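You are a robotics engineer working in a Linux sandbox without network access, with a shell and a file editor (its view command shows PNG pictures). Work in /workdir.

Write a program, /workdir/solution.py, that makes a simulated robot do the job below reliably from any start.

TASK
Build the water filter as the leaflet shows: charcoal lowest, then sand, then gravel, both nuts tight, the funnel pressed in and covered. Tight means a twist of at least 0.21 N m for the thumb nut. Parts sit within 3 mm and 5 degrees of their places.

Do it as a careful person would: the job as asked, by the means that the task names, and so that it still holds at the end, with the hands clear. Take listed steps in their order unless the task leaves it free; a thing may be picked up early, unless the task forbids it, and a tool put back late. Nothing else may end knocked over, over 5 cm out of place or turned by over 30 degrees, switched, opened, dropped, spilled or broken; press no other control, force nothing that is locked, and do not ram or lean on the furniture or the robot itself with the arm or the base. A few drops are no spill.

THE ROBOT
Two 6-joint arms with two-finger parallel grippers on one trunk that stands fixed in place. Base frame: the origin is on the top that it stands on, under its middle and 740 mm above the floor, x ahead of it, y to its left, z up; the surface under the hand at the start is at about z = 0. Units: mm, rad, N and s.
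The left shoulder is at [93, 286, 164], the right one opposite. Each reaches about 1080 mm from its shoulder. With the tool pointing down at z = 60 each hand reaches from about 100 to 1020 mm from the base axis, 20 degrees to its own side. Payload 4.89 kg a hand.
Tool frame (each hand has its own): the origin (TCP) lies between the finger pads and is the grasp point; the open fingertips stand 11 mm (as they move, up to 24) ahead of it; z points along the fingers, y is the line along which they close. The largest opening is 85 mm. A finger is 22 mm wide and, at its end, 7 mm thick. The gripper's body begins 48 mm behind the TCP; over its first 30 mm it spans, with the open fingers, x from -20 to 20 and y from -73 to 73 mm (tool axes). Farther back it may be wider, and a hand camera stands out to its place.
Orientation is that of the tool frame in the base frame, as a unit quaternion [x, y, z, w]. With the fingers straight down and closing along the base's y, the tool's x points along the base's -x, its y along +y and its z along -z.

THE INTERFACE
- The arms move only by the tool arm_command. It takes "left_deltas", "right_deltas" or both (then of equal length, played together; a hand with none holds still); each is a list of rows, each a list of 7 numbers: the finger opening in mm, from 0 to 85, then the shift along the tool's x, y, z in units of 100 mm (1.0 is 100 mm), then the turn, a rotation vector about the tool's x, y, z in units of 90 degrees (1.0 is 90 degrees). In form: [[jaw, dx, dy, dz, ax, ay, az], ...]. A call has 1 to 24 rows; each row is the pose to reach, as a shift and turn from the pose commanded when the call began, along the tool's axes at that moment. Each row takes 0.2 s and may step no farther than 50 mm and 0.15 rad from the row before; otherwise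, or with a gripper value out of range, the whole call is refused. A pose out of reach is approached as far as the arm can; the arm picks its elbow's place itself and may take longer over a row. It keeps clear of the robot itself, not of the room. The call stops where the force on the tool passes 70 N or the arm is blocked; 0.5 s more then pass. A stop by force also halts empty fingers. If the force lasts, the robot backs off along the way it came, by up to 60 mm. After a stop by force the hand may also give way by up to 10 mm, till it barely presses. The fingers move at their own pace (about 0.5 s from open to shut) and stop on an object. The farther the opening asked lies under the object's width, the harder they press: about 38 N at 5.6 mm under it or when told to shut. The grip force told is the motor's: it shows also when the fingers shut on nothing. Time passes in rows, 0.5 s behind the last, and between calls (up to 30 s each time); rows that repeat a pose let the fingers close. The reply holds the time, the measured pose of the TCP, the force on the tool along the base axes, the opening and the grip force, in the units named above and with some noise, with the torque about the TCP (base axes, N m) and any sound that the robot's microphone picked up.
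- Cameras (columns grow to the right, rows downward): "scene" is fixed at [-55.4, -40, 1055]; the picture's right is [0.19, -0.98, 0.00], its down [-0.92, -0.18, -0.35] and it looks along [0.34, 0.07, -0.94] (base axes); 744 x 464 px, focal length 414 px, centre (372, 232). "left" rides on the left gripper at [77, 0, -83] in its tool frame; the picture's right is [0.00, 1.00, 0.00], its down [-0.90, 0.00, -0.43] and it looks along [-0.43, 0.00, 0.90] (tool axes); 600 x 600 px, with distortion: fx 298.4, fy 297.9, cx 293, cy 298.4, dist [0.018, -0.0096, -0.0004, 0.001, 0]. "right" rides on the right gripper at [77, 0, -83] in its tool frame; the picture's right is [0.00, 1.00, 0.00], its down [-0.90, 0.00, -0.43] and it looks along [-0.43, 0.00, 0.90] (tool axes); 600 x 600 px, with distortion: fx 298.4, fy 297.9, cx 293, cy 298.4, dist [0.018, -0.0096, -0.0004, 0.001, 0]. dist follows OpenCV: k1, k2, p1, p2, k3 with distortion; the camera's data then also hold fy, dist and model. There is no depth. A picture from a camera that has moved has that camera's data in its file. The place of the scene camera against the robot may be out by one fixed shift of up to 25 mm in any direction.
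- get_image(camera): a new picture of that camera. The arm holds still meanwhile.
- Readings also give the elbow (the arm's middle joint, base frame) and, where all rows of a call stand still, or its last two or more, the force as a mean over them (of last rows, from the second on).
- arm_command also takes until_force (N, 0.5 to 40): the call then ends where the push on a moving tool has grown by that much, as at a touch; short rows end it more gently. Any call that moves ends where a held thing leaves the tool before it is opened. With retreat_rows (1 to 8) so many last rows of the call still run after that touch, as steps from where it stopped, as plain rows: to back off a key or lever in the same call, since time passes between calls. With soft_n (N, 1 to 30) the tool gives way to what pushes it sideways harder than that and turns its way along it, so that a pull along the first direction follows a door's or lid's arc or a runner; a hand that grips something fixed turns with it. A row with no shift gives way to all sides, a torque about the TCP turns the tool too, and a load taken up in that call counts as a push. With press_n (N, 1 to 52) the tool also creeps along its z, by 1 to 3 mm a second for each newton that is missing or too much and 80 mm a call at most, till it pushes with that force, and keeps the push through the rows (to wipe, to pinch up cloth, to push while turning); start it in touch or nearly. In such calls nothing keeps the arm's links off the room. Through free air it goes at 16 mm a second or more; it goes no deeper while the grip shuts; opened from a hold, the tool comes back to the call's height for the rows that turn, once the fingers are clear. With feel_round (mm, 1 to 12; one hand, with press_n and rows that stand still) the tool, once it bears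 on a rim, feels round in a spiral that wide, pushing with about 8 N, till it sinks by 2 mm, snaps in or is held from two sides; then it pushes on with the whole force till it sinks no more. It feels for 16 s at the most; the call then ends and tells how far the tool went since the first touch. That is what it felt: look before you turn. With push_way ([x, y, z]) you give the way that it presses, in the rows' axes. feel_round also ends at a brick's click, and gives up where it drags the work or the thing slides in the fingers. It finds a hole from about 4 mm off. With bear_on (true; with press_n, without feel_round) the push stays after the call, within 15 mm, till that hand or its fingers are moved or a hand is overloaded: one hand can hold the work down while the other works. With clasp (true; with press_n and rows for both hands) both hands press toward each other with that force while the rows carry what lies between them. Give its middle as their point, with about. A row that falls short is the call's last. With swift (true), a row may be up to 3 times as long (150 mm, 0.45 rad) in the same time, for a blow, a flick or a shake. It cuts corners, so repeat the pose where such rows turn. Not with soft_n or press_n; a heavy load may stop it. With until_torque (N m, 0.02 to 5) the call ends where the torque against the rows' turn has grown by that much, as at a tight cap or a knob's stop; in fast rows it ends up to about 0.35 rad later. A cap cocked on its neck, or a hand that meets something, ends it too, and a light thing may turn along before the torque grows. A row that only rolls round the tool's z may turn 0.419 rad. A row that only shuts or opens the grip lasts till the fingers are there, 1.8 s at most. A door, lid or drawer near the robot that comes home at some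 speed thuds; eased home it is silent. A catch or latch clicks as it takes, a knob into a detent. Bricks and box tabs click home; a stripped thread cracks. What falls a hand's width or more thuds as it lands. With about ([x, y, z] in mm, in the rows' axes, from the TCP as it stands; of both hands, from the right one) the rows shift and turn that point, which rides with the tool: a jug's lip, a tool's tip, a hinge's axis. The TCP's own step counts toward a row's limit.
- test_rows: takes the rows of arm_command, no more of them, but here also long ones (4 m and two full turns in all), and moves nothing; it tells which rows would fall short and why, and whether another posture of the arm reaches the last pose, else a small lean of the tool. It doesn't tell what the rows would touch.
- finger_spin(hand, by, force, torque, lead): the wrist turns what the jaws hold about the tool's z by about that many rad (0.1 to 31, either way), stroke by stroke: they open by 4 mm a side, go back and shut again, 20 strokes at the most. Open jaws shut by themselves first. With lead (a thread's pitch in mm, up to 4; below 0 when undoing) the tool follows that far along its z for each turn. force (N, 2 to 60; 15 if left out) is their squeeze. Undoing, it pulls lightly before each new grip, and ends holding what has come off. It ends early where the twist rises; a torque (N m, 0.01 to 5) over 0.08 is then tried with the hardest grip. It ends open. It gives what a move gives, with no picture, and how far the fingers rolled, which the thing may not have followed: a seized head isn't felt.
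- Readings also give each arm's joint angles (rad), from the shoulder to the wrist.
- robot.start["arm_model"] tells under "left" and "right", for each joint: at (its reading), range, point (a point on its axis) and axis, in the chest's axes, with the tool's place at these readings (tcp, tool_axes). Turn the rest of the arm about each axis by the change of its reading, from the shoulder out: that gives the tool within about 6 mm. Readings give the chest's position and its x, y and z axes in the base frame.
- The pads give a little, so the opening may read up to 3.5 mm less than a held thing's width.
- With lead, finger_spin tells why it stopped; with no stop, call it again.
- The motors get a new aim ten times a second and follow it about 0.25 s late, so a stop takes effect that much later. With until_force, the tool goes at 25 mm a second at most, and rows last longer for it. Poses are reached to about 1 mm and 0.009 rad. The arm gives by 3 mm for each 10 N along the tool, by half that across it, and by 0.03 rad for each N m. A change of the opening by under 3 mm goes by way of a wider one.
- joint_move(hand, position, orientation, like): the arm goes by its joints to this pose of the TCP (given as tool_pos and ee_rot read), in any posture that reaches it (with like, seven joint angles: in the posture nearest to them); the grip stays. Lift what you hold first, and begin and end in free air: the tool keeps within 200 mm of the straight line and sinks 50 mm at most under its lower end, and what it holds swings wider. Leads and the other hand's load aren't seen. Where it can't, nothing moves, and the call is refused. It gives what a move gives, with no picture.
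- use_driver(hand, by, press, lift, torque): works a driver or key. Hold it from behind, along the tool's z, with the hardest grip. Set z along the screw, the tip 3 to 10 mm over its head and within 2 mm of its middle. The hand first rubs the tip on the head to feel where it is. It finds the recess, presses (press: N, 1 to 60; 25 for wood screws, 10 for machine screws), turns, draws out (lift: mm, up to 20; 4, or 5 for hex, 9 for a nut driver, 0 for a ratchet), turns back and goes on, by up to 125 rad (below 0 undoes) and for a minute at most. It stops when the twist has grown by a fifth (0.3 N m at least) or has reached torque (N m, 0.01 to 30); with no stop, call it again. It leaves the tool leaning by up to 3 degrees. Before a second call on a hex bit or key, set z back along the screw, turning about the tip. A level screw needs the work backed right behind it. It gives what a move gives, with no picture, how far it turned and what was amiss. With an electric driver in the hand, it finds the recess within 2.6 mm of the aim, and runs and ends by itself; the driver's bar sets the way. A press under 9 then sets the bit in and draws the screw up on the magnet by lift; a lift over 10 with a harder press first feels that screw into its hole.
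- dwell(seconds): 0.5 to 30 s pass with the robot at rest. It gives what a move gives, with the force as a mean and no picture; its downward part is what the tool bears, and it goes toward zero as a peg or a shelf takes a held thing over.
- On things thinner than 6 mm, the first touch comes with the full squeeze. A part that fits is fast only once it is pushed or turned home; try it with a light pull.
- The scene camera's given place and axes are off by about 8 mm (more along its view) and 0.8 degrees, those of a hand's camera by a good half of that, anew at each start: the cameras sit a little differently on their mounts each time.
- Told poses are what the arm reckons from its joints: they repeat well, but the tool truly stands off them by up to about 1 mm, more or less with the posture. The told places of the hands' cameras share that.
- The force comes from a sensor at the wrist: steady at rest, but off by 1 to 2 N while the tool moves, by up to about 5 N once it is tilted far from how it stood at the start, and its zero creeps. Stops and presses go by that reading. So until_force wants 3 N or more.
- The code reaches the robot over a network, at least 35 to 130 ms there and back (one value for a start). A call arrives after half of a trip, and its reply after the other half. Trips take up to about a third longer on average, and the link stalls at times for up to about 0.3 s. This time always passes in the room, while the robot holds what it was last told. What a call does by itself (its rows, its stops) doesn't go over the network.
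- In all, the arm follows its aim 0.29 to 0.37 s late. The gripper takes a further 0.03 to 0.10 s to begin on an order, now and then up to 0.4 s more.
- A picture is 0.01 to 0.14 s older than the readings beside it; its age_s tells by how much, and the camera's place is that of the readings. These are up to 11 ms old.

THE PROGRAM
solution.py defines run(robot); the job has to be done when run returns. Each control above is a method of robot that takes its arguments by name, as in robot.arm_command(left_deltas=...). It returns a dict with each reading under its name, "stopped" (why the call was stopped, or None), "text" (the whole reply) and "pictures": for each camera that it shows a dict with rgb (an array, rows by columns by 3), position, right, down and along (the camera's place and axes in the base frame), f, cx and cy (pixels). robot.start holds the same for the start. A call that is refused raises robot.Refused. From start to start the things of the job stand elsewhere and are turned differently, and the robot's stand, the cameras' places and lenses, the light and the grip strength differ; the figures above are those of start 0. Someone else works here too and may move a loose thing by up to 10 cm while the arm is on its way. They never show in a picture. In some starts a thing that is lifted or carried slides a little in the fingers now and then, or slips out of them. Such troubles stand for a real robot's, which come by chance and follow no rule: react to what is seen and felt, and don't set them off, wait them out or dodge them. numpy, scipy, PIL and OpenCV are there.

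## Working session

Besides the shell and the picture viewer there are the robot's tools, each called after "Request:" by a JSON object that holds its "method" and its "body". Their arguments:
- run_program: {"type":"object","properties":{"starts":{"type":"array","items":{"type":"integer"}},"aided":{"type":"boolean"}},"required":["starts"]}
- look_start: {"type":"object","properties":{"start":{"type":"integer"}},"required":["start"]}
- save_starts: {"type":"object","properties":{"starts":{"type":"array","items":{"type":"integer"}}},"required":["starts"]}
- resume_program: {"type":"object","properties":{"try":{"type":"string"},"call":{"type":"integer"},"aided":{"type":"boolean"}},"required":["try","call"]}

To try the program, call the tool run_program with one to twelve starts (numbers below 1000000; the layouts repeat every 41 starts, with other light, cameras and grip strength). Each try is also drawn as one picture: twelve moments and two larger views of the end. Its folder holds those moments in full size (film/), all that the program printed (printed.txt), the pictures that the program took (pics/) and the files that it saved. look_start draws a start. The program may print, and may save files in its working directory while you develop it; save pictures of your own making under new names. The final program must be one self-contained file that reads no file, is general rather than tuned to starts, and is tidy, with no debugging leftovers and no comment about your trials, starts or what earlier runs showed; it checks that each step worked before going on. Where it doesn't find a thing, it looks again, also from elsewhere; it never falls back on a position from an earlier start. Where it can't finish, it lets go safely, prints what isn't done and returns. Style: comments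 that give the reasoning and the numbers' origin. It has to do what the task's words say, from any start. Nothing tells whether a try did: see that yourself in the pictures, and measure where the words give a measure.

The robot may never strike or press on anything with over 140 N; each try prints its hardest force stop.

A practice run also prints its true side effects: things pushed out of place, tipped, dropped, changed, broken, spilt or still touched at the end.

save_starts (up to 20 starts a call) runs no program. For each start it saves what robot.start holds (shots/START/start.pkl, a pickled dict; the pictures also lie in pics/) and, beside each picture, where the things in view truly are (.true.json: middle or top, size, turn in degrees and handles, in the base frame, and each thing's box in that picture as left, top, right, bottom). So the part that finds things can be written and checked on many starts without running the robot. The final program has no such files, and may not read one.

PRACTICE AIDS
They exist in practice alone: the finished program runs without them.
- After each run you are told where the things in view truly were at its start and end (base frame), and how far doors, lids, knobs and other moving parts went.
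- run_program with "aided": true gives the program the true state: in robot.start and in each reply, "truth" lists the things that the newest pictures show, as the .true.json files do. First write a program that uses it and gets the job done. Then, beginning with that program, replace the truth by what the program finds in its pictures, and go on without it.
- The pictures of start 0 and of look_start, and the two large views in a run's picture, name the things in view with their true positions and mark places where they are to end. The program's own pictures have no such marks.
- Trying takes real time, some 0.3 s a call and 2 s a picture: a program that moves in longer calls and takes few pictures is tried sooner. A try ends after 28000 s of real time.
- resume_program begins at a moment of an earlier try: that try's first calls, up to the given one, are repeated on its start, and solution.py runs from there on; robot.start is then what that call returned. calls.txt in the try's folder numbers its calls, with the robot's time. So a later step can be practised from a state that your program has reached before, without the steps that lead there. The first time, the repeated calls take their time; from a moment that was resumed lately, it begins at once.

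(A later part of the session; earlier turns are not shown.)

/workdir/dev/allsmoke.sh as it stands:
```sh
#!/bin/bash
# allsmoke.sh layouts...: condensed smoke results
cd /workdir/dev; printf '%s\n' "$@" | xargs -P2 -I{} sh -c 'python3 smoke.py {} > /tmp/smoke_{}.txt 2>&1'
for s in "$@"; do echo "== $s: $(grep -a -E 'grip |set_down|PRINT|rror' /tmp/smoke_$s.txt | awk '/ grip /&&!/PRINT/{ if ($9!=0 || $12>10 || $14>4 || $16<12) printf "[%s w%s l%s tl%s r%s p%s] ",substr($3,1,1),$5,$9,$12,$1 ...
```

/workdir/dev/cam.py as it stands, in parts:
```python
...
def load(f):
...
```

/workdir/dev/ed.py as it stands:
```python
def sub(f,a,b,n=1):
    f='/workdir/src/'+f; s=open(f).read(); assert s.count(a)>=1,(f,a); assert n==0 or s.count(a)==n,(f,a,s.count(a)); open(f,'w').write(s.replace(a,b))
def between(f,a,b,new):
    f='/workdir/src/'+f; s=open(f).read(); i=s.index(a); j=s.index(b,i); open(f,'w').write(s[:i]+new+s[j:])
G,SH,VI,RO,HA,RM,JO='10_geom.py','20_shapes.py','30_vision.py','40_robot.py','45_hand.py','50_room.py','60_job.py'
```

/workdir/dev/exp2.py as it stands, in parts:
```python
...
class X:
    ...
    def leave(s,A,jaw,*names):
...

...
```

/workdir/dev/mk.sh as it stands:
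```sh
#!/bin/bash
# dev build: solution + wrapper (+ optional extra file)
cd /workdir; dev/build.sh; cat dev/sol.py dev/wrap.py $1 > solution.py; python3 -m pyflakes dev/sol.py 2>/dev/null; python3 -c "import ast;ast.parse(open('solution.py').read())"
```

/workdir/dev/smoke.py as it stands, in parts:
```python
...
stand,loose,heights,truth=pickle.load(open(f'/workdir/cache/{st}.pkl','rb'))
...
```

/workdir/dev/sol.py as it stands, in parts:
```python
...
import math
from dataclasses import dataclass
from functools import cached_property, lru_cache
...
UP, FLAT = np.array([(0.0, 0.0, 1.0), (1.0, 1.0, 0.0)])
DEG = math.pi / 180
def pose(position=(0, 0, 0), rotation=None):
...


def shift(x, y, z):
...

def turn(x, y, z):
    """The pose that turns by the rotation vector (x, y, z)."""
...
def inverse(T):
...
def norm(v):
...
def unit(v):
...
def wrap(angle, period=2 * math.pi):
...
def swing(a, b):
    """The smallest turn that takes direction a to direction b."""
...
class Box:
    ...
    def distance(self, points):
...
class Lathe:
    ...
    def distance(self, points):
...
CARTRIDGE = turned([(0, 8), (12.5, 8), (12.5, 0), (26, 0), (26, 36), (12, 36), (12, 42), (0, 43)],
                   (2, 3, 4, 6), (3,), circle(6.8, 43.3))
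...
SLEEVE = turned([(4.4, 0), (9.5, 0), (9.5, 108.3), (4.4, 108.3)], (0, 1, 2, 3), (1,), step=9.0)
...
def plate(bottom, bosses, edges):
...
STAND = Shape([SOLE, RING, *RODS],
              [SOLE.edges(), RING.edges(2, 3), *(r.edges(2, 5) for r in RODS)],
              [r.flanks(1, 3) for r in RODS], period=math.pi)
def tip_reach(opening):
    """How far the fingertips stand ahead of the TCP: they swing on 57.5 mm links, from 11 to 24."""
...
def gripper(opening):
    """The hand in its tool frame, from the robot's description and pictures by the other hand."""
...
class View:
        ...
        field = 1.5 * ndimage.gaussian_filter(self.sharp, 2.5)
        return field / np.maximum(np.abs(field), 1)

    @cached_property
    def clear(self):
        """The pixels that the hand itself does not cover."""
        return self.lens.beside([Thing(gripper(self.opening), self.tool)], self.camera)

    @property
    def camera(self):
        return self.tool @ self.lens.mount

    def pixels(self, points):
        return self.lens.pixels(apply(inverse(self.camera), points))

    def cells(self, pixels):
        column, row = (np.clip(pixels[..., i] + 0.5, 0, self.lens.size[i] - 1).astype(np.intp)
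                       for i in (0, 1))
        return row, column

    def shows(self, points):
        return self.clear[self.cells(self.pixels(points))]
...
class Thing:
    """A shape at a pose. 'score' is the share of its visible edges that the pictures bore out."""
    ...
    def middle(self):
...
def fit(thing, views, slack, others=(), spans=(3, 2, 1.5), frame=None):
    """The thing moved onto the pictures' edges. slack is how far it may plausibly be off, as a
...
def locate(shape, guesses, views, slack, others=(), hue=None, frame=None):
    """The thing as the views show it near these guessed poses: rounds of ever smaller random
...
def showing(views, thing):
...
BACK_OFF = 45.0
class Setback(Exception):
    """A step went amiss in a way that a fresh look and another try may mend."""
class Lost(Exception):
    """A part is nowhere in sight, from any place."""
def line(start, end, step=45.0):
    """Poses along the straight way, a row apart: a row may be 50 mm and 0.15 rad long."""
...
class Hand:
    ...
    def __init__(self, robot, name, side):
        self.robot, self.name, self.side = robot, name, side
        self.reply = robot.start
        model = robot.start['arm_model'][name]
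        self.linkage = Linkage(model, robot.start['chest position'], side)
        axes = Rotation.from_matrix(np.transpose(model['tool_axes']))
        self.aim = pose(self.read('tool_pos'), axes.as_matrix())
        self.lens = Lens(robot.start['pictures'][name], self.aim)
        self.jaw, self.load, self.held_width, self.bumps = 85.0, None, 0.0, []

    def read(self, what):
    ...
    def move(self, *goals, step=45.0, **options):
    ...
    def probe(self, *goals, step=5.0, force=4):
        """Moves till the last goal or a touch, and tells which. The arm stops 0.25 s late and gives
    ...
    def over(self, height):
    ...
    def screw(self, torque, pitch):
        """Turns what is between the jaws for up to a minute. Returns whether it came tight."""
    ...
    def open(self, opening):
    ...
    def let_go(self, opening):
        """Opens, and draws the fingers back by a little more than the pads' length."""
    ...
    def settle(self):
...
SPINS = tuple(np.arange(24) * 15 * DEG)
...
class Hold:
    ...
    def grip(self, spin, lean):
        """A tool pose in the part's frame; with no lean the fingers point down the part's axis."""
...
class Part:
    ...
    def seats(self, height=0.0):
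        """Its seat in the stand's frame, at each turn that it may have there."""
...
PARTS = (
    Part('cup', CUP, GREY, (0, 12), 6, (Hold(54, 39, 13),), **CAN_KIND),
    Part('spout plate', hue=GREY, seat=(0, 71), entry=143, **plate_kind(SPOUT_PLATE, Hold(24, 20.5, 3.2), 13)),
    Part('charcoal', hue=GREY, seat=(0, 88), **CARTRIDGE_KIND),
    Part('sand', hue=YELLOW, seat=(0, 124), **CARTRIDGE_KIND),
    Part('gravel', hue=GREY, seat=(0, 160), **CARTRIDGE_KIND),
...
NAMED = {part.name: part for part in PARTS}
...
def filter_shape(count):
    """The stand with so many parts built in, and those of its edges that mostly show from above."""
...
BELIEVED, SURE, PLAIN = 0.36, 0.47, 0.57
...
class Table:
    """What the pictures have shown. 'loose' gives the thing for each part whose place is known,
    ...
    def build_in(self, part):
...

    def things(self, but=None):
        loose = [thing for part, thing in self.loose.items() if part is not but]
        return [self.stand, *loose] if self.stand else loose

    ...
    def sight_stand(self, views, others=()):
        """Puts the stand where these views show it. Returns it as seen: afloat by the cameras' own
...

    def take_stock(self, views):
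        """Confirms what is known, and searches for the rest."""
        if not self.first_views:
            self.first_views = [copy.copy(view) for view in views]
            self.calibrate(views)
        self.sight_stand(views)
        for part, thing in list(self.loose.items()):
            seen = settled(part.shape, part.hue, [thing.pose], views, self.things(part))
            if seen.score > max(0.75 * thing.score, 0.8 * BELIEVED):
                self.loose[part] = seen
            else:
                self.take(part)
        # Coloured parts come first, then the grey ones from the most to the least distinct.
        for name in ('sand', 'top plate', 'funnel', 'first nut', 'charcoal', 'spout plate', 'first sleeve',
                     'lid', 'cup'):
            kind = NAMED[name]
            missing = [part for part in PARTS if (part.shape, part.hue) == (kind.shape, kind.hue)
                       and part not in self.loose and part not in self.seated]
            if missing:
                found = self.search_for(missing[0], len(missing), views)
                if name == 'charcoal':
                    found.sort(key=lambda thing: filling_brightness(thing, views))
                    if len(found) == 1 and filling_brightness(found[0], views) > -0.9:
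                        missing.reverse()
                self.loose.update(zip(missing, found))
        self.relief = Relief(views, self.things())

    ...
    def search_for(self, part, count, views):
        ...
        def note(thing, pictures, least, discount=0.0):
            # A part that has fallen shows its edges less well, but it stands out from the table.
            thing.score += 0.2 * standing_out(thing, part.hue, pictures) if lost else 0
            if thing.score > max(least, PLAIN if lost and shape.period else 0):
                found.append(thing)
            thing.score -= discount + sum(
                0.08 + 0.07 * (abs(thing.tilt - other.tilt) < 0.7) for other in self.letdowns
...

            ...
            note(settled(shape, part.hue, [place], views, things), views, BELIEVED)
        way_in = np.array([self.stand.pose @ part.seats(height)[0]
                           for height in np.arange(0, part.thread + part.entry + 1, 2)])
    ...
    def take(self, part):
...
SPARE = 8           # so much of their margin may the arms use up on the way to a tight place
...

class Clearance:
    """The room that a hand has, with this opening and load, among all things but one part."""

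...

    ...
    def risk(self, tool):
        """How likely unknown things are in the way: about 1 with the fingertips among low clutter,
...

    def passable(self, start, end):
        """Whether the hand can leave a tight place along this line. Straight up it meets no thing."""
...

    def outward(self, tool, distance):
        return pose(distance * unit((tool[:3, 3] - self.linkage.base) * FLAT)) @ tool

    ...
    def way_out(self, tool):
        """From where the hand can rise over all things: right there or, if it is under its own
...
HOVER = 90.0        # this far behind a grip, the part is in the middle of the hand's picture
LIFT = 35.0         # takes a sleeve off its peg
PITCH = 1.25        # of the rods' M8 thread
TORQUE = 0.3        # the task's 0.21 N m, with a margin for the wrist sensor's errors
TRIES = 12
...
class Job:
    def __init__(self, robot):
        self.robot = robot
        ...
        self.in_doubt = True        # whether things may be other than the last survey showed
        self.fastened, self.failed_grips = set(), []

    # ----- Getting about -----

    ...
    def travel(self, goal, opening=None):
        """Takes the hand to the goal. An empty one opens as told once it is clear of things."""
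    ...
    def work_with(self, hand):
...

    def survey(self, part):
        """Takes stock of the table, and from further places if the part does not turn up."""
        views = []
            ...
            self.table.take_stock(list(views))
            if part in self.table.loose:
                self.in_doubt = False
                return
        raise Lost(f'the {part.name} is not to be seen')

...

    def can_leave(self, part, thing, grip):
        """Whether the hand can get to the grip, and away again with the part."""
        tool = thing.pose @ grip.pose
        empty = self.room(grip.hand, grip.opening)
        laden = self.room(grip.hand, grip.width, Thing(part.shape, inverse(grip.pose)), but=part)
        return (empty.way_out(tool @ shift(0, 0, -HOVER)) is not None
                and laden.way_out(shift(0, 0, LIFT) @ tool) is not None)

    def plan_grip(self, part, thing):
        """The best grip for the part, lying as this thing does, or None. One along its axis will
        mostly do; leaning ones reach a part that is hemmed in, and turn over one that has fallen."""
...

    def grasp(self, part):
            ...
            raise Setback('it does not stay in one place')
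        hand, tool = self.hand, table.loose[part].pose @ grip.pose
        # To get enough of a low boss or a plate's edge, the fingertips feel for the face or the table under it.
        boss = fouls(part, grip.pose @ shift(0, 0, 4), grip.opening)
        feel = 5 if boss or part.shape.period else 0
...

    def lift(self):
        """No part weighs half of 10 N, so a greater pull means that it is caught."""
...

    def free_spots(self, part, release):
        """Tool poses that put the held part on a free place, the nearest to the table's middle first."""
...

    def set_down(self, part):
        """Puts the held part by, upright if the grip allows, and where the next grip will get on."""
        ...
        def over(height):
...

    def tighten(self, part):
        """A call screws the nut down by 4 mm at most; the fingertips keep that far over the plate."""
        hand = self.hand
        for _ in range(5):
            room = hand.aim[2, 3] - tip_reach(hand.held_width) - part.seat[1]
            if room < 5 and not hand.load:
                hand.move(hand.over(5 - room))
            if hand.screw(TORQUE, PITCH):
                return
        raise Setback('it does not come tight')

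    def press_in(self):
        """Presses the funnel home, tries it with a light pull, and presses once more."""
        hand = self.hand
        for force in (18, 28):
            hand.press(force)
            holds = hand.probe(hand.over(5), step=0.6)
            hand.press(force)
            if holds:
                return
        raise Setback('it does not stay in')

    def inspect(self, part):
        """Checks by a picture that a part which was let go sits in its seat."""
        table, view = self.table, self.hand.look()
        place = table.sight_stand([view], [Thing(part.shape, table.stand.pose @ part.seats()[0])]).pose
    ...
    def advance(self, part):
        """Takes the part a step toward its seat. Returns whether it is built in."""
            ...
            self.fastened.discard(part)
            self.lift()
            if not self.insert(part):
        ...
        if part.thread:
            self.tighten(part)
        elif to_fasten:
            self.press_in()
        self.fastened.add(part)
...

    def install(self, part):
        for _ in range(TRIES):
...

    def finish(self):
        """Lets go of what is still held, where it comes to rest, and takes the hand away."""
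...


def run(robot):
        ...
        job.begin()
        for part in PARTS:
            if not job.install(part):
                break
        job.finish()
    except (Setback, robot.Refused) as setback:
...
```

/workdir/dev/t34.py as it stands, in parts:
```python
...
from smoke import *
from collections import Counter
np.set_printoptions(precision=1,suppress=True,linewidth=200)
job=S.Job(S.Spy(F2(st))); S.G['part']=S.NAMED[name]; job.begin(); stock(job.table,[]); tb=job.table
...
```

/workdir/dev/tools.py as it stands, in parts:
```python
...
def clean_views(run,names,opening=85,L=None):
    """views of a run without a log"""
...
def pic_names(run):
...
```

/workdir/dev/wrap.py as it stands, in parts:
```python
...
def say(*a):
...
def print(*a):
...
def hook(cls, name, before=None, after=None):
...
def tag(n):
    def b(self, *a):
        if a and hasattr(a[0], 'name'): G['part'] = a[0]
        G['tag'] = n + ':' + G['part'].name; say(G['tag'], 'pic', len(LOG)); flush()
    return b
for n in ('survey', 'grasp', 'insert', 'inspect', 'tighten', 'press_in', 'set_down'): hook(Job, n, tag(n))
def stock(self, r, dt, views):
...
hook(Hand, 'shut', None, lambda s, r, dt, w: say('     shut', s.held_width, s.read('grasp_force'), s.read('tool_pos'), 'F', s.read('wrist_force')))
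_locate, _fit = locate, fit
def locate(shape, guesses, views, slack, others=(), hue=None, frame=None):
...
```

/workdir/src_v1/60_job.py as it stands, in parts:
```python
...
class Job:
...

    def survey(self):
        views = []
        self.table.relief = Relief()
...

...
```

```bash
cd /workdir; rm -rf src_024; cp -r src src_024; cd dev; cat > /tmp/e3.py <<'EOF'
from ed import *
CL='55_clear.py'
between(CL,'    def passable(self, start, end):','    def outward(','''    def slips_past(self, start, end):
        """Whether the hand, shifted along this line, keeps 5 mm from each thing, or about as much as it
        has at the start. It could hook a plate, which is thin and juts out, so no step exceeds the gap."""
        run = end[:3, 3] - start[:3, 3]
        for thing in self.things:
            gone, least = 0, None
            while gone < norm(run):
                gap = apart(Thing(gripper(self.opening), pose(gone * unit(run)) @ start), thing)
                least = min(gap - 1, 5) if least is None else least
                if gap < least:
                    return False
                gone += max(gap - least, 5)
        return True

    def passable(self, start, end):
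        """Whether the hand can leave a tight place along this line. Straight up a load meets no thing."""
        way, aslant = line(start, end), norm(end[:2, 3] - start[:2, 3]) > 1
        return (all(self.gap(tool, SPARE, aslant) > -SPARE for tool in way[::-1]) and self.slips_past(start, end)
                and not (aslant and max(map(self.risk, way)) > self.risk(way[0]) + 1))

''')
sub(CL,'''class Clearance:''','''def apart(body, thing):
    """The gap between two things; where that is wide, only what their bounding balls leave."""
    rough = norm(body.middle - thing.middle) - body.shape.reach - thing.shape.reach
    return rough if rough > 20 else body.distance(thing.skin).min()


class Clearance:''')
between(JO,'    def can_leave(self','    def plan_grip(','''    def can_leave(self, part, thing, grip):
        """Whether the hand can get to the grip, and away again with the part."""
        tool = thing.pose @ grip.pose
        hover, lifted = tool @ shift(0, 0, -HOVER), shift(0, 0, LIFT) @ tool
        laden = self.room(grip.hand, grip.width, Thing(part.shape, inverse(grip.pose)), but=part)
        return (self.room(grip.hand, grip.opening, but=part).slips_past(tool, hover)
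                and self.room(grip.hand, grip.opening).way_out(hover) is not None
                and laden.slips_past(tool, lifted) and laden.way_out(lifted) is not None)

''')
sub(JO,'''        hand, tool = self.hand, table.loose[part].pose @ grip.pose
''','''        hand, tool = self.hand, table.loose[part].pose @ grip.pose
        hand.tare = hand.read('wrist_force')[2]
''')
between(JO,'    def lift(self):','    def free_spots(','''    def lift(self, part):
        """No part weighs half of 10 N, so a greater pull means that it is caught. A sleeve weighs 0.7 N,
        but if it jams on its peg it takes the parts holder along, and that makes 3.5 N or more."""
        hand = self.hand
        sleeve = Thing(SLEEVE, hand.aim @ hand.load.pose)
        on_peg = part.shape is SLEEVE and sleeve.tilt < 35 * DEG
        if on_peg and sleeve.tilt > 6 * DEG:
            foot = pose(sleeve.pose[:3, 3])
            hand.move(foot @ swing(sleeve.pose[:3, 2], UP) @ inverse(foot) @ hand.aim, step=5)
        start = hand.aim
        caught = hand.probe(hand.over(LIFT), force=10)
        if on_peg:
            hand.settle()
        if caught or on_peg and hand.weight() > 2.2:
            hand.probe(start, step=2, force=8)
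            hand.let_go(hand.held_width + 8)
            raise Setback('it does not come free')

''')
sub(JO,'self.lift()','self.lift(part)')
sub(HA,'''        self.jaw, self.load, self.held_width, self.bumps = 85.0, None, 0.0, []
''','''        self.jaw, self.load, self.held_width, self.tare, self.bumps = 85.0, None, 0.0, 0.0, []
''')
sub(HA,'''    @property
    def opening(self):''','''    def weight(self):
        """What hangs on the hand, against the reading at rest just before it gripped."""
        return self.tare - self.read('wrist_force')[2]

    @property
    def opening(self):''')
sub(RM,'''        way_in = np.array([self.stand''','''        if shape is SLEEVE and part in self.lifted_from:
            # If it fell back on its 22 mm peg, it may have jammed aslant near the top of that.
            slants = [self.lifted_from[part] @ shift(0, 0, 20) @ turn(0, 0, way) @ turn(tilt * DEG, 0, 0)
                      @ shift(0, 0, -6) for way in SPINS for tilt in (12, 18, 24)]
            slanted = locate(shape, slants, views, (2, 2, 3, 0.05, 0.05, 0), things, part.hue)
            if slanted.tilt > 8 * DEG:
                note(slanted, views, BELIEVED)
        way_in = np.array([self.stand''')
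sub(RM,'''    def things(self, but=None):''','''    @property
    def due(self):
        """The part that is next to be built in, or None."""
        return next((part for part in PARTS if part not in self.seated), None)

    def things(self, but=None):''')
sub(RM,'''        self.sight_stand(views)
        for part, thing in list''','''        self.sight_stand(views)
        self.recount(views)
        for part, thing in list''')
sub(RM,'''    def take_stock(self, views):''','''    def recount(self, views):
        """A falling thing can knock cartridges off; from the first that is gone, all parts count as
        loose again. One that is there fits with over 0.4, an empty seat with under 0.2."""
        frame = Thing(STAND, self.stand.pose)
        built = {part: Thing(part.shape, frame.pose @ part.seats()[0], SURE) for part in self.seated}
        for k, thing in enumerate(built.values()):
            pictures, others = showing(views, thing), [frame, *(t for t in built.values() if t is not thing)]
            if (thing.shape is CARTRIDGE and len(pictures) > 2 and NAMED['top plate'] not in built
                    and fit(thing, pictures, (1, 1, 1, 0, 0, 0), others).score < 0.25):
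                self.loose.update(list(built.items())[k:])
                self.seated, self.stand = self.seated[:k], Thing(filter_shape(k), frame.pose)
                return

    def take_stock(self, views):''')
sub(JO,'''    def survey(self, part):
        """Takes stock of the table, and from further places if the part does not turn up."""''','''    def survey(self):
        """Takes stock of the table, and from further places if the part that is due does not turn up."""''')
sub(JO,'''            if part in self.table.loose:
                self.in_doubt = False
                return
        raise Lost(f'the {part.name} is not to be seen')''','''            if self.table.due in self.table.loose:
                self.in_doubt = False
                return
        raise Lost(f'the {self.table.due.name} is not to be seen')''')
between(JO,'    def tighten(self, part):','    def press_in(','''    def tighten(self, part):
        """A call screws the nut down by 4 mm at most; the fingertips keep that far over the plate."""
        hand = self.hand
        for _ in range(5):
            room = hand.aim[2, 3] - tip_reach(part.holds[0].width) - part.seat[1]
            if room < 5 and not hand.load:
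                hand.move(hand.over(5 - room))
            if hand.screw(TORQUE, PITCH):
                return
        raise Setback('it does not come tight')

    def retighten(self):
        """The second nut may have drawn the plate down further, so the first gets the torque again."""
        nut, hand, place = self.first_nut
        tool = self.table.stand.pose @ place
        self.work_with(hand)
        self.travel(tool @ shift(0, 0, -BACK_OFF), round(nut.holds[0].width + 16))
        if hand.probe(tool):
            hand.let_go(hand.jaw)
            raise Setback('the hand met something on its way to the first nut')
        self.tighten(nut)
        hand.let_go(hand.jaw)
        self.first_nut = None

''')
sub(JO,'''            self.tighten(part)
        elif''','''            self.tighten(part)
            self.first_nut = self.first_nut or (part, self.hand, inverse(self.table.stand.pose) @ self.hand.aim)
        elif''')
sub(JO,'''        self.fastened, self.failed_grips = set(), []
''','''        self.fastened, self.failed_grips = set(), []
        self.first_nut = None       # that nut, the hand that tightened it and its pose in the stand's frame
''')
between(JO,'    def install(self, part):','    def finish(self):','''    def build(self):
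        """Works on the part that is due, till all are built in or one has had all its tries."""
        table, tries = self.table, Counter()
        while table.due and tries[table.due] < TRIES:
            tries[table.due] += 1
            try:
                if self.hand.load:
                    self.set_down(table.due)
                if self.in_doubt or table.due not in table.loose:
                    self.survey()
                if self.first_nut and not table.due.thread:
                    self.retighten()
                if self.advance(table.due):
                    table.build_in(table.due)
            except (Setback, self.robot.Refused) as setback:
                print(f'{table.due.name}: {setback}')
                self.in_doubt = True
            except Lost as loss:
                print(loss)
                return

''')
sub(JO,'''        for part in PARTS:
            if not job.install(part):
                break
''','''        job.build()
''')
sub(G,'from dataclasses','from collections import Counter\nfrom dataclasses')
EOF
PYTHONPATH=/workdir/dev python3 /tmp/e3.py; ./build.sh; awk 'length>115' sol.py; sed -n '80,140p' wrap.py | cut -c1-260; cat smoke.py | cut -c1-200; cat exp6.py | cut -c1-200
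```

```text
    if len(views) == 1 and SOLE not in shape.solids and G['tag'].startswith(('grasp', 'insert')):
        d = (inverse(views[0].tool) @ r.pose @ inverse(guesses[0]) @ views[0].tool)
        say('     ', 'hover' if frame is None else 'slid?' if slack[2] > 3 else 'load ', vs(G['part'].name, r), 'moved', (r.middle - apply(guesses[0], shape.middle)) @ views[0].tool[:3, :3], rotvec(d) / DEG)
    return r
def fit(thing, views, slack, *a, **k):
    r = _fit(thing, views, slack, *a, **k)
    if G['tag'].startswith('inspect') and SOLE not in thing.shape.solids: say('      off', r.middle - thing.middle, vs(G['part'].name, r))
    return r
hook(Job, '__init__', None, lambda s, *a: G.update(job=s))
_run = run
def run(robot):
    try:
        _run(Spy(robot))
        if 'after' in G: G['after'](G['job'])
    except Exception as e: say(traceback.format_exc()); print('CRASH', repr(e)[:100])
    say('end'); flush()
"""Runs solution.py offline with canned pictures and a vision that believes its priors. smoke.py start [part=tilt ...]"""
import sys,os; sys.path.insert(0,'/workdir'); 
from fake import *
import solution as S
import tempfile; os.chdir(tempfile.mkdtemp()); st=int(sys.argv[1]) if len(sys.argv)>1 else 0
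class F2(Fake):
    def get_image(s,camera):
        p=dict(s.start['pictures'][camera]); h=[h for h in S.G['job'].hands if h.name==camera][0]; C=s.T[camera]@h.lens.told
        p.update(position=C[:3,3],right=C[:3,0],down=C[:3,1],along=C[:3,2]); return dict(pictures={camera:p})
    def arm_command(s,**k):
        rows=k.get('left_deltas') or k.get('right_deltas'); s.w=S.G.get('gw',0) if rows[-1][0]==S.G.get('gw',0)-10 else 0
        touch=k.get('until_force')==5 or k.get('until_force')==4 and S.G['tag'].startswith('press_in')
        if touch:
            key='left_deltas' if 'left_deltas' in k else 'right_deltas'; k[key]=rows[:max(1,len(rows)-7)]
        r=Fake.arm_command(s,**k); r['time_s']=s.t; r['stopped']='touch' if touch else None; return r
    def finger_spin(s,**k): return dict(s.r,text='rose to the torque')
stand,loose,heights,truth=pickle.load(open(f'/workdir/cache/{st}.pkl','rb'))
def lay(p,P,tilt):
    shape=p.shape; return S.Thing(shape,shift(*P[:2,3],0)@turn(0,0,1.0)@S.resting(shape,tilt)[0],0.6)
TILT={a.split('=')[0]:int(a.split('=')[1]) for a in sys.argv[2:]}
def stock(self,views):
    if not self.loose and not self.seated:
        self.stand=S.Thing(S.STAND,stand); self.loose={S.NAMED[n]:S.Thing(S.NAMED[n].shape,P,0.6) for n,P in loose.items()}
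        for n,t in TILT.items(): self.loose[S.NAMED[n]]=lay(S.NAMED[n],loose[n],t)
    for p in S.PARTS:
        if p not in self.loose and p not in self.seated:
            t=S.Thing(p.shape,self.taken_from[p]).tilt/DEG; self.loose[p]=S.Thing(p.shape,self.taken_from[p],0.6) if t<1 or t>179 or p.shape.period==0 and round(t) in p.tilts else lay(p,self.taken_fro
    self.relief.heights=heights
S.Table.take_stock=stock; S.right_way_round=lambda t,v:t
S._locate=lambda shape,guesses,*a,**k:S.Thing(shape,guesses[0],0.6); S._fit=lambda thing,*a,**k:S.Thing(thing.shape,thing.pose,0.6)
S.hook(S.Job,'plan_grip',None,lambda s,r,dt,p,t:r and not s.hand.load and S.G.update(gw=r.width))
if __name__=='__main__': S.run(F2(st)); print(''.join(l[:150] for l in open("log.txt") if re.search('grip|next|PRINT|set_down|released|rror|File',l)))


# ===== practice only: lets parts fall, to exercise the recovery =====
DROP = {'left': None, 'done': set(), 'rng': None}
P_DROP, MAX_DROPS = 0.33, 4
def arm_drop(job, *a):
    if DROP['rng'] is None: DROP['rng'] = np.random.default_rng(int(np.sum(job.robot.start['pictures']['scene']['rgb'], dtype=np.int64)) + 1)
    p = G['part']; DROP['left'] = None
    if p not in DROP['done']:
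        DROP['done'].add(p)
        if DROP['rng'].random() < P_DROP and DROP.get('n', 0) < MAX_DROPS: DROP['left'] = int(DROP['rng'].integers(4, 34))
hook(Job, 'lift', arm_drop)
hook(Job, 'lower', lambda *a: DROP.update(left=None))
_send = Hand.send
def send(self, poses, **o):
    k = DROP['left']
    if k is None or not self.load: return _send(self, poses, **o)
    if k >= len(poses):
        DROP['left'] -= len(poses); return _send(self, poses, **o)
    DROP['left'] = None; DROP['n'] = DROP.get('n', 0) + 1
    poses = poses[:k + 3]; rows = self.rows(poses)
    for r in rows[f'{self.name}_deltas'][k:]: r[0] = min(self.held_width + 6, 85)
    self.reply = self.robot.arm_command(**rows); self.resync(); say('INJECT', G['part'].name, self.aim[:3, 3])
    self.open(self.held_width + 8); raise Setback('it was let fall')
Hand.send = send
```

```bash
cd /workdir/dev; cat > /tmp/e4.py <<'EOF'
from ed import *
sub(JO,'''            self.tighten(part)
            self.first_nut = self.first_nut or (part, self.hand, inverse(self.table.stand.pose) @ self.hand.aim)
''','''            attitude = self.hand.aim[:3, :3]
            self.tighten(part)
            place = inverse(self.table.stand.pose) @ pose(self.hand.aim[:3, 3], attitude)
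            self.first_nut = self.first_nut or (part, self.hand, place)
''')
s=open('/workdir/dev/wrap.py').read()
s=s.replace("""        if a and hasattr(a[0], 'name'): G['part'] = a[0]
""","""        G['part'] = self.table.due
""").replace("'press_in', 'set_down')","'press_in', 'set_down', 'retighten')")
s=s.replace("_locate, _fit = locate, fit","hook(Job, 'sight_load', None, lambda s, r, dt, p: say('      weight', round(s.hand.weight(), 1)))\nhook(Job, 'lift', None, lambda s, r, dt, p: say('      lifted, weight', round(s.hand.weight(), 1)))\n_locate, _fit = locate, fit")
open('/workdir/dev/wrap.py','w').write(s)
EOF
PYTHONPATH=/workdir/dev python3 /tmp/e4.py; ./mk.sh; cat mkcache.py | cut -c1-200; ls ../cache | tr '\n' ' '; cat > t48.py <<'EOF'
from tools import *
import sol
np.set_printoptions(precision=1,suppress=True,linewidth=200)
run='024_start64'; N=pic_names(run); V,L=clean_views(run,N[:12]); tb=Table(); tb.take_stock(V)
print({p.name:(round(t.score,2),t.middle.round().tolist()) for p,t in tb.loose.items()})
for p in PARTS[:5]: tb.lifted_from[p]=tb.loose[p].pose; tb.take(p); tb.build_in(p)
p=min(PARTS[5:7],key=lambda p:norm(tb.loose[p].middle-(295,291,59))); print(p.name)
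tb.lifted_from[p]=tb.loose[p].pose; tb.take(p)
_d=sol.distinct
def distinct(t,o=()):
    r=_d(t,o); sol.ALL=t; return r
sol.distinct=distinct
_sf=Table.search_for
def sf(self,part,count,views):
    r=_sf(self,part,count,views); print('      cands',part.name,[(round(float(t.score),2),t.middle.round().tolist(),round(t.tilt/DEG)) for t in sol.ALL[:6]]); return r
Table.search_for=sf
for a in ('252_left','340_right'):
    i=N.index(a); S,_=clean_views(run,N[i:i+12],85,L); tb.take_stock(S)
    print(len(tb.seated),{p.name:(round(t.score,2),t.middle.round().tolist(),round(t.tilt/DEG)) for p,t in tb.loose.items()})
    if p in tb.loose: tb.lifted_from[p]=tb.loose[p].pose; tb.take(p)
EOF
export OMP_NUM_THREADS=1 OPENBLAS_NUM_THREADS=1; python3 t48.py > /tmp/a.txt 2>&1 & ./allsmoke.sh 6 5; wait; cat /tmp/a.txt
```

```text
"""caches the first survey's result of every run for smoke.py"""
from tools import *
os.makedirs('/workdir/cache',exist_ok=True)
for d in sorted(glob.glob('/workdir/runs/0*_start*'),reverse=True):
    st=int(d.split('start')[-1])%41; f=f'/workdir/cache/{st}.pkl'
    if os.path.exists(f) or int(os.path.basename(d)[:3])<12 or not os.path.exists(d+'/log.pkl'): continue
    log=pickle.load(open(d+'/log.pkl','rb'))
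    if len(log)<13 or not isinstance(log[12],dict) or len(log[12].get('loose',()))<12: continue
    log,V=load_run(d); e=log[12]
    things=[Thing(STAND,e['stand'])]+[Thing(NAMED[n].shape,P) for n,P in e['loose'].items()]
    truth={(t['name'],tuple(t['centre'])):t for x in log[:12] for t in x['truth']}
    pickle.dump((e['stand'],e['loose'],Relief([V[i] for i in range(12)],things).heights,list(truth.values())),open(f,'wb')); print(st,end=' ')
0.pkl 1.pkl 10.pkl 11.pkl 12.pkl 13.pkl 14.pkl 16.pkl 18.pkl 2.pkl 21.pkl 22.pkl 23.pkl 25.pkl 28.pkl 3.pkl 34.pkl 35.pkl 37.pkl 39.pkl 4.pkl 5.pkl 6.pkl 7.pkl 8.pkl 9.pkl == 6: [r w30 l15 tl15 r0.6 p0] SET(set_down:first)   The filter is built.; 
== 5:   The filter is built.; 
{'sand': (0.71, [347.0, 12.0, 21.0]), 'top plate': (0.81, [112.0, -60.0, 9.0]), 'funnel': (0.68, [322.0, 132.0, 32.0]), 'first nut': (0.72, [311.0, -364.0, 8.0]), 'second nut': (0.54, [156.0, -356.0, 8.0]), 'charcoal': (0.71, [491.0, -382.0, 21.0]), 'gravel': (0.65, [197.0, -242.0, 21.0]), 'spout plate': (0.74, [173.0, 254.0, 16.0]), 'first sleeve': (0.56, [295.0, 290.0, 60.0]), 'second sleeve': (0.55, [314.0, 244.0, 60.0]), 'lid': (np.float64(0.51), [17.0, -268.0, 14.0]), 'cup': (0.7, [370.0, -117.0, 26.0])}
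first sleeve
      cands first sleeve [(0.59, [311.0, 287.0, 72.0], 19), (0.65, [328.0, 284.0, 69.0], 0)]
5 {'top plate': (0.78, [112.0, -60.0, 10.0], 0), 'funnel': (0.68, [322.0, 132.0, 32.0], 0), 'first nut': (0.72, [311.0, -364.0, 8.0], 0), 'second nut': (0.57, [156.0, -357.0, 8.0], 0), 'second sleeve': (0.57, [314.0, 244.0, 60.0], 0), 'lid': (0.51, [18.0, -268.0, 14.0], 0), 'first sleeve': (np.float64(0.45), [328.0, 284.0, 69.0], 0)}
      cands sand [(0.82, [15.0, -98.0, 26.0], 90)]
      cands funnel []
      cands charcoal []
      cands first sleeve []
2 {'top plate': (0.67, [113.0, -60.0, 10.0], 1), 'first nut': (0.72, [311.0, -364.0, 8.0], 0), 'second nut': (0.58, [156.0, -357.0, 8.0], 0), 'lid': (0.5, [18.0, -268.0, 14.0], 0), 'sand': (np.float64(0.62), [15.0, -98.0, 26.0], 90)}
```

```bash
cd /workdir/dev; cat > /tmp/e5.py <<'EOF'
from ed import *
sub(RM,'''            if thing.score > max(least, PLAIN if lost and shape.period else 0):
''','''            # A sleeve's ends show best, so one that slants can pass for an upright one in mid air.
            afloat = shape is SLEEVE and thing.tilt < 5 * DEG and 9 < thing.pose[2, 3] < 80
            if thing.score > max(least, PLAIN if lost and shape.period else 0) and not afloat:
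''')
EOF
PYTHONPATH=/workdir/dev python3 /tmp/e5.py; ./mk.sh; export OMP_NUM_THREADS=1 OPENBLAS_NUM_THREADS=1; sed -i "s/for a in ('252_left','340_right')/for a in ('252_left',)/" t48.py; python3 t48.py 2>&1 | tail -2 | cut -c1-200 & python3 mkcache.py; wait; grep -a -E "retighten|weight|route" /tmp/smoke_6.txt | head -3
```

```text
38 36 32 31 30 27 26 24 20 19 17 15       cands first sleeve [(0.59, [311.0, 287.0, 72.0], 19)]
5 {'top plate': (0.78, [112.0, -60.0, 10.0], 0), 'funnel': (0.68, [322.0, 132.0, 32.0], 0), 'first nut': (0.72, [311.0, -364.0, 8.0], 0), 'second nut': (0.57, [156.0, -357.0, 8.0], 0), 'second sleeve'
```

```bash
cd /workdir/dev; export OMP_NUM_THREADS=1 OPENBLAS_NUM_THREADS=1; time ./allsmoke.sh 0 2 7 13 23 25 28 35 2>&1 | cut -c1-250
```

```text
== 0: [l w20 l15 tl15 r2.4 p26] [l w58 l30 tl37 r0.0 p26]   The filter is built.; 
== 2: [l w58 l30 tl30 r5.6 p26]   The filter is built.; 
== 7: [r w54 l0 tl20 r0.0 p0] SET(set_down:spout) [r w52 l15 tl15 r0.0 p0] SET(set_down:charcoal) [r w52 l30 tl30 r0.0 p17.8]   The filter is built.; 
== 13: [r w24 l0 tl22 r0.0 p21.8]   The filter is built.; 
== 23: [l w52 l15 tl15 r0.0 p26] [r w30 l45 tl45 r0.0 p0] SET(set_down:second) [r w59 l30 tl30 r0.0 p15.0]   The filter is built.; 
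== 25: [r w30 l45 tl45 r0.0 p0] SET(set_down:second)   The filter is built.; 
== 28: [l w52 l15 tl15 r0.0 p26] [r w20 l75 tl20 r13.4 p0] SET(set_down:first)   The filter is built.; 
== 35: [l w20 l15 tl15 r1.8 p25.7]   The filter is built.; 
real	2m28.703s
user	4m37.101s
sys	0m7.282s
```

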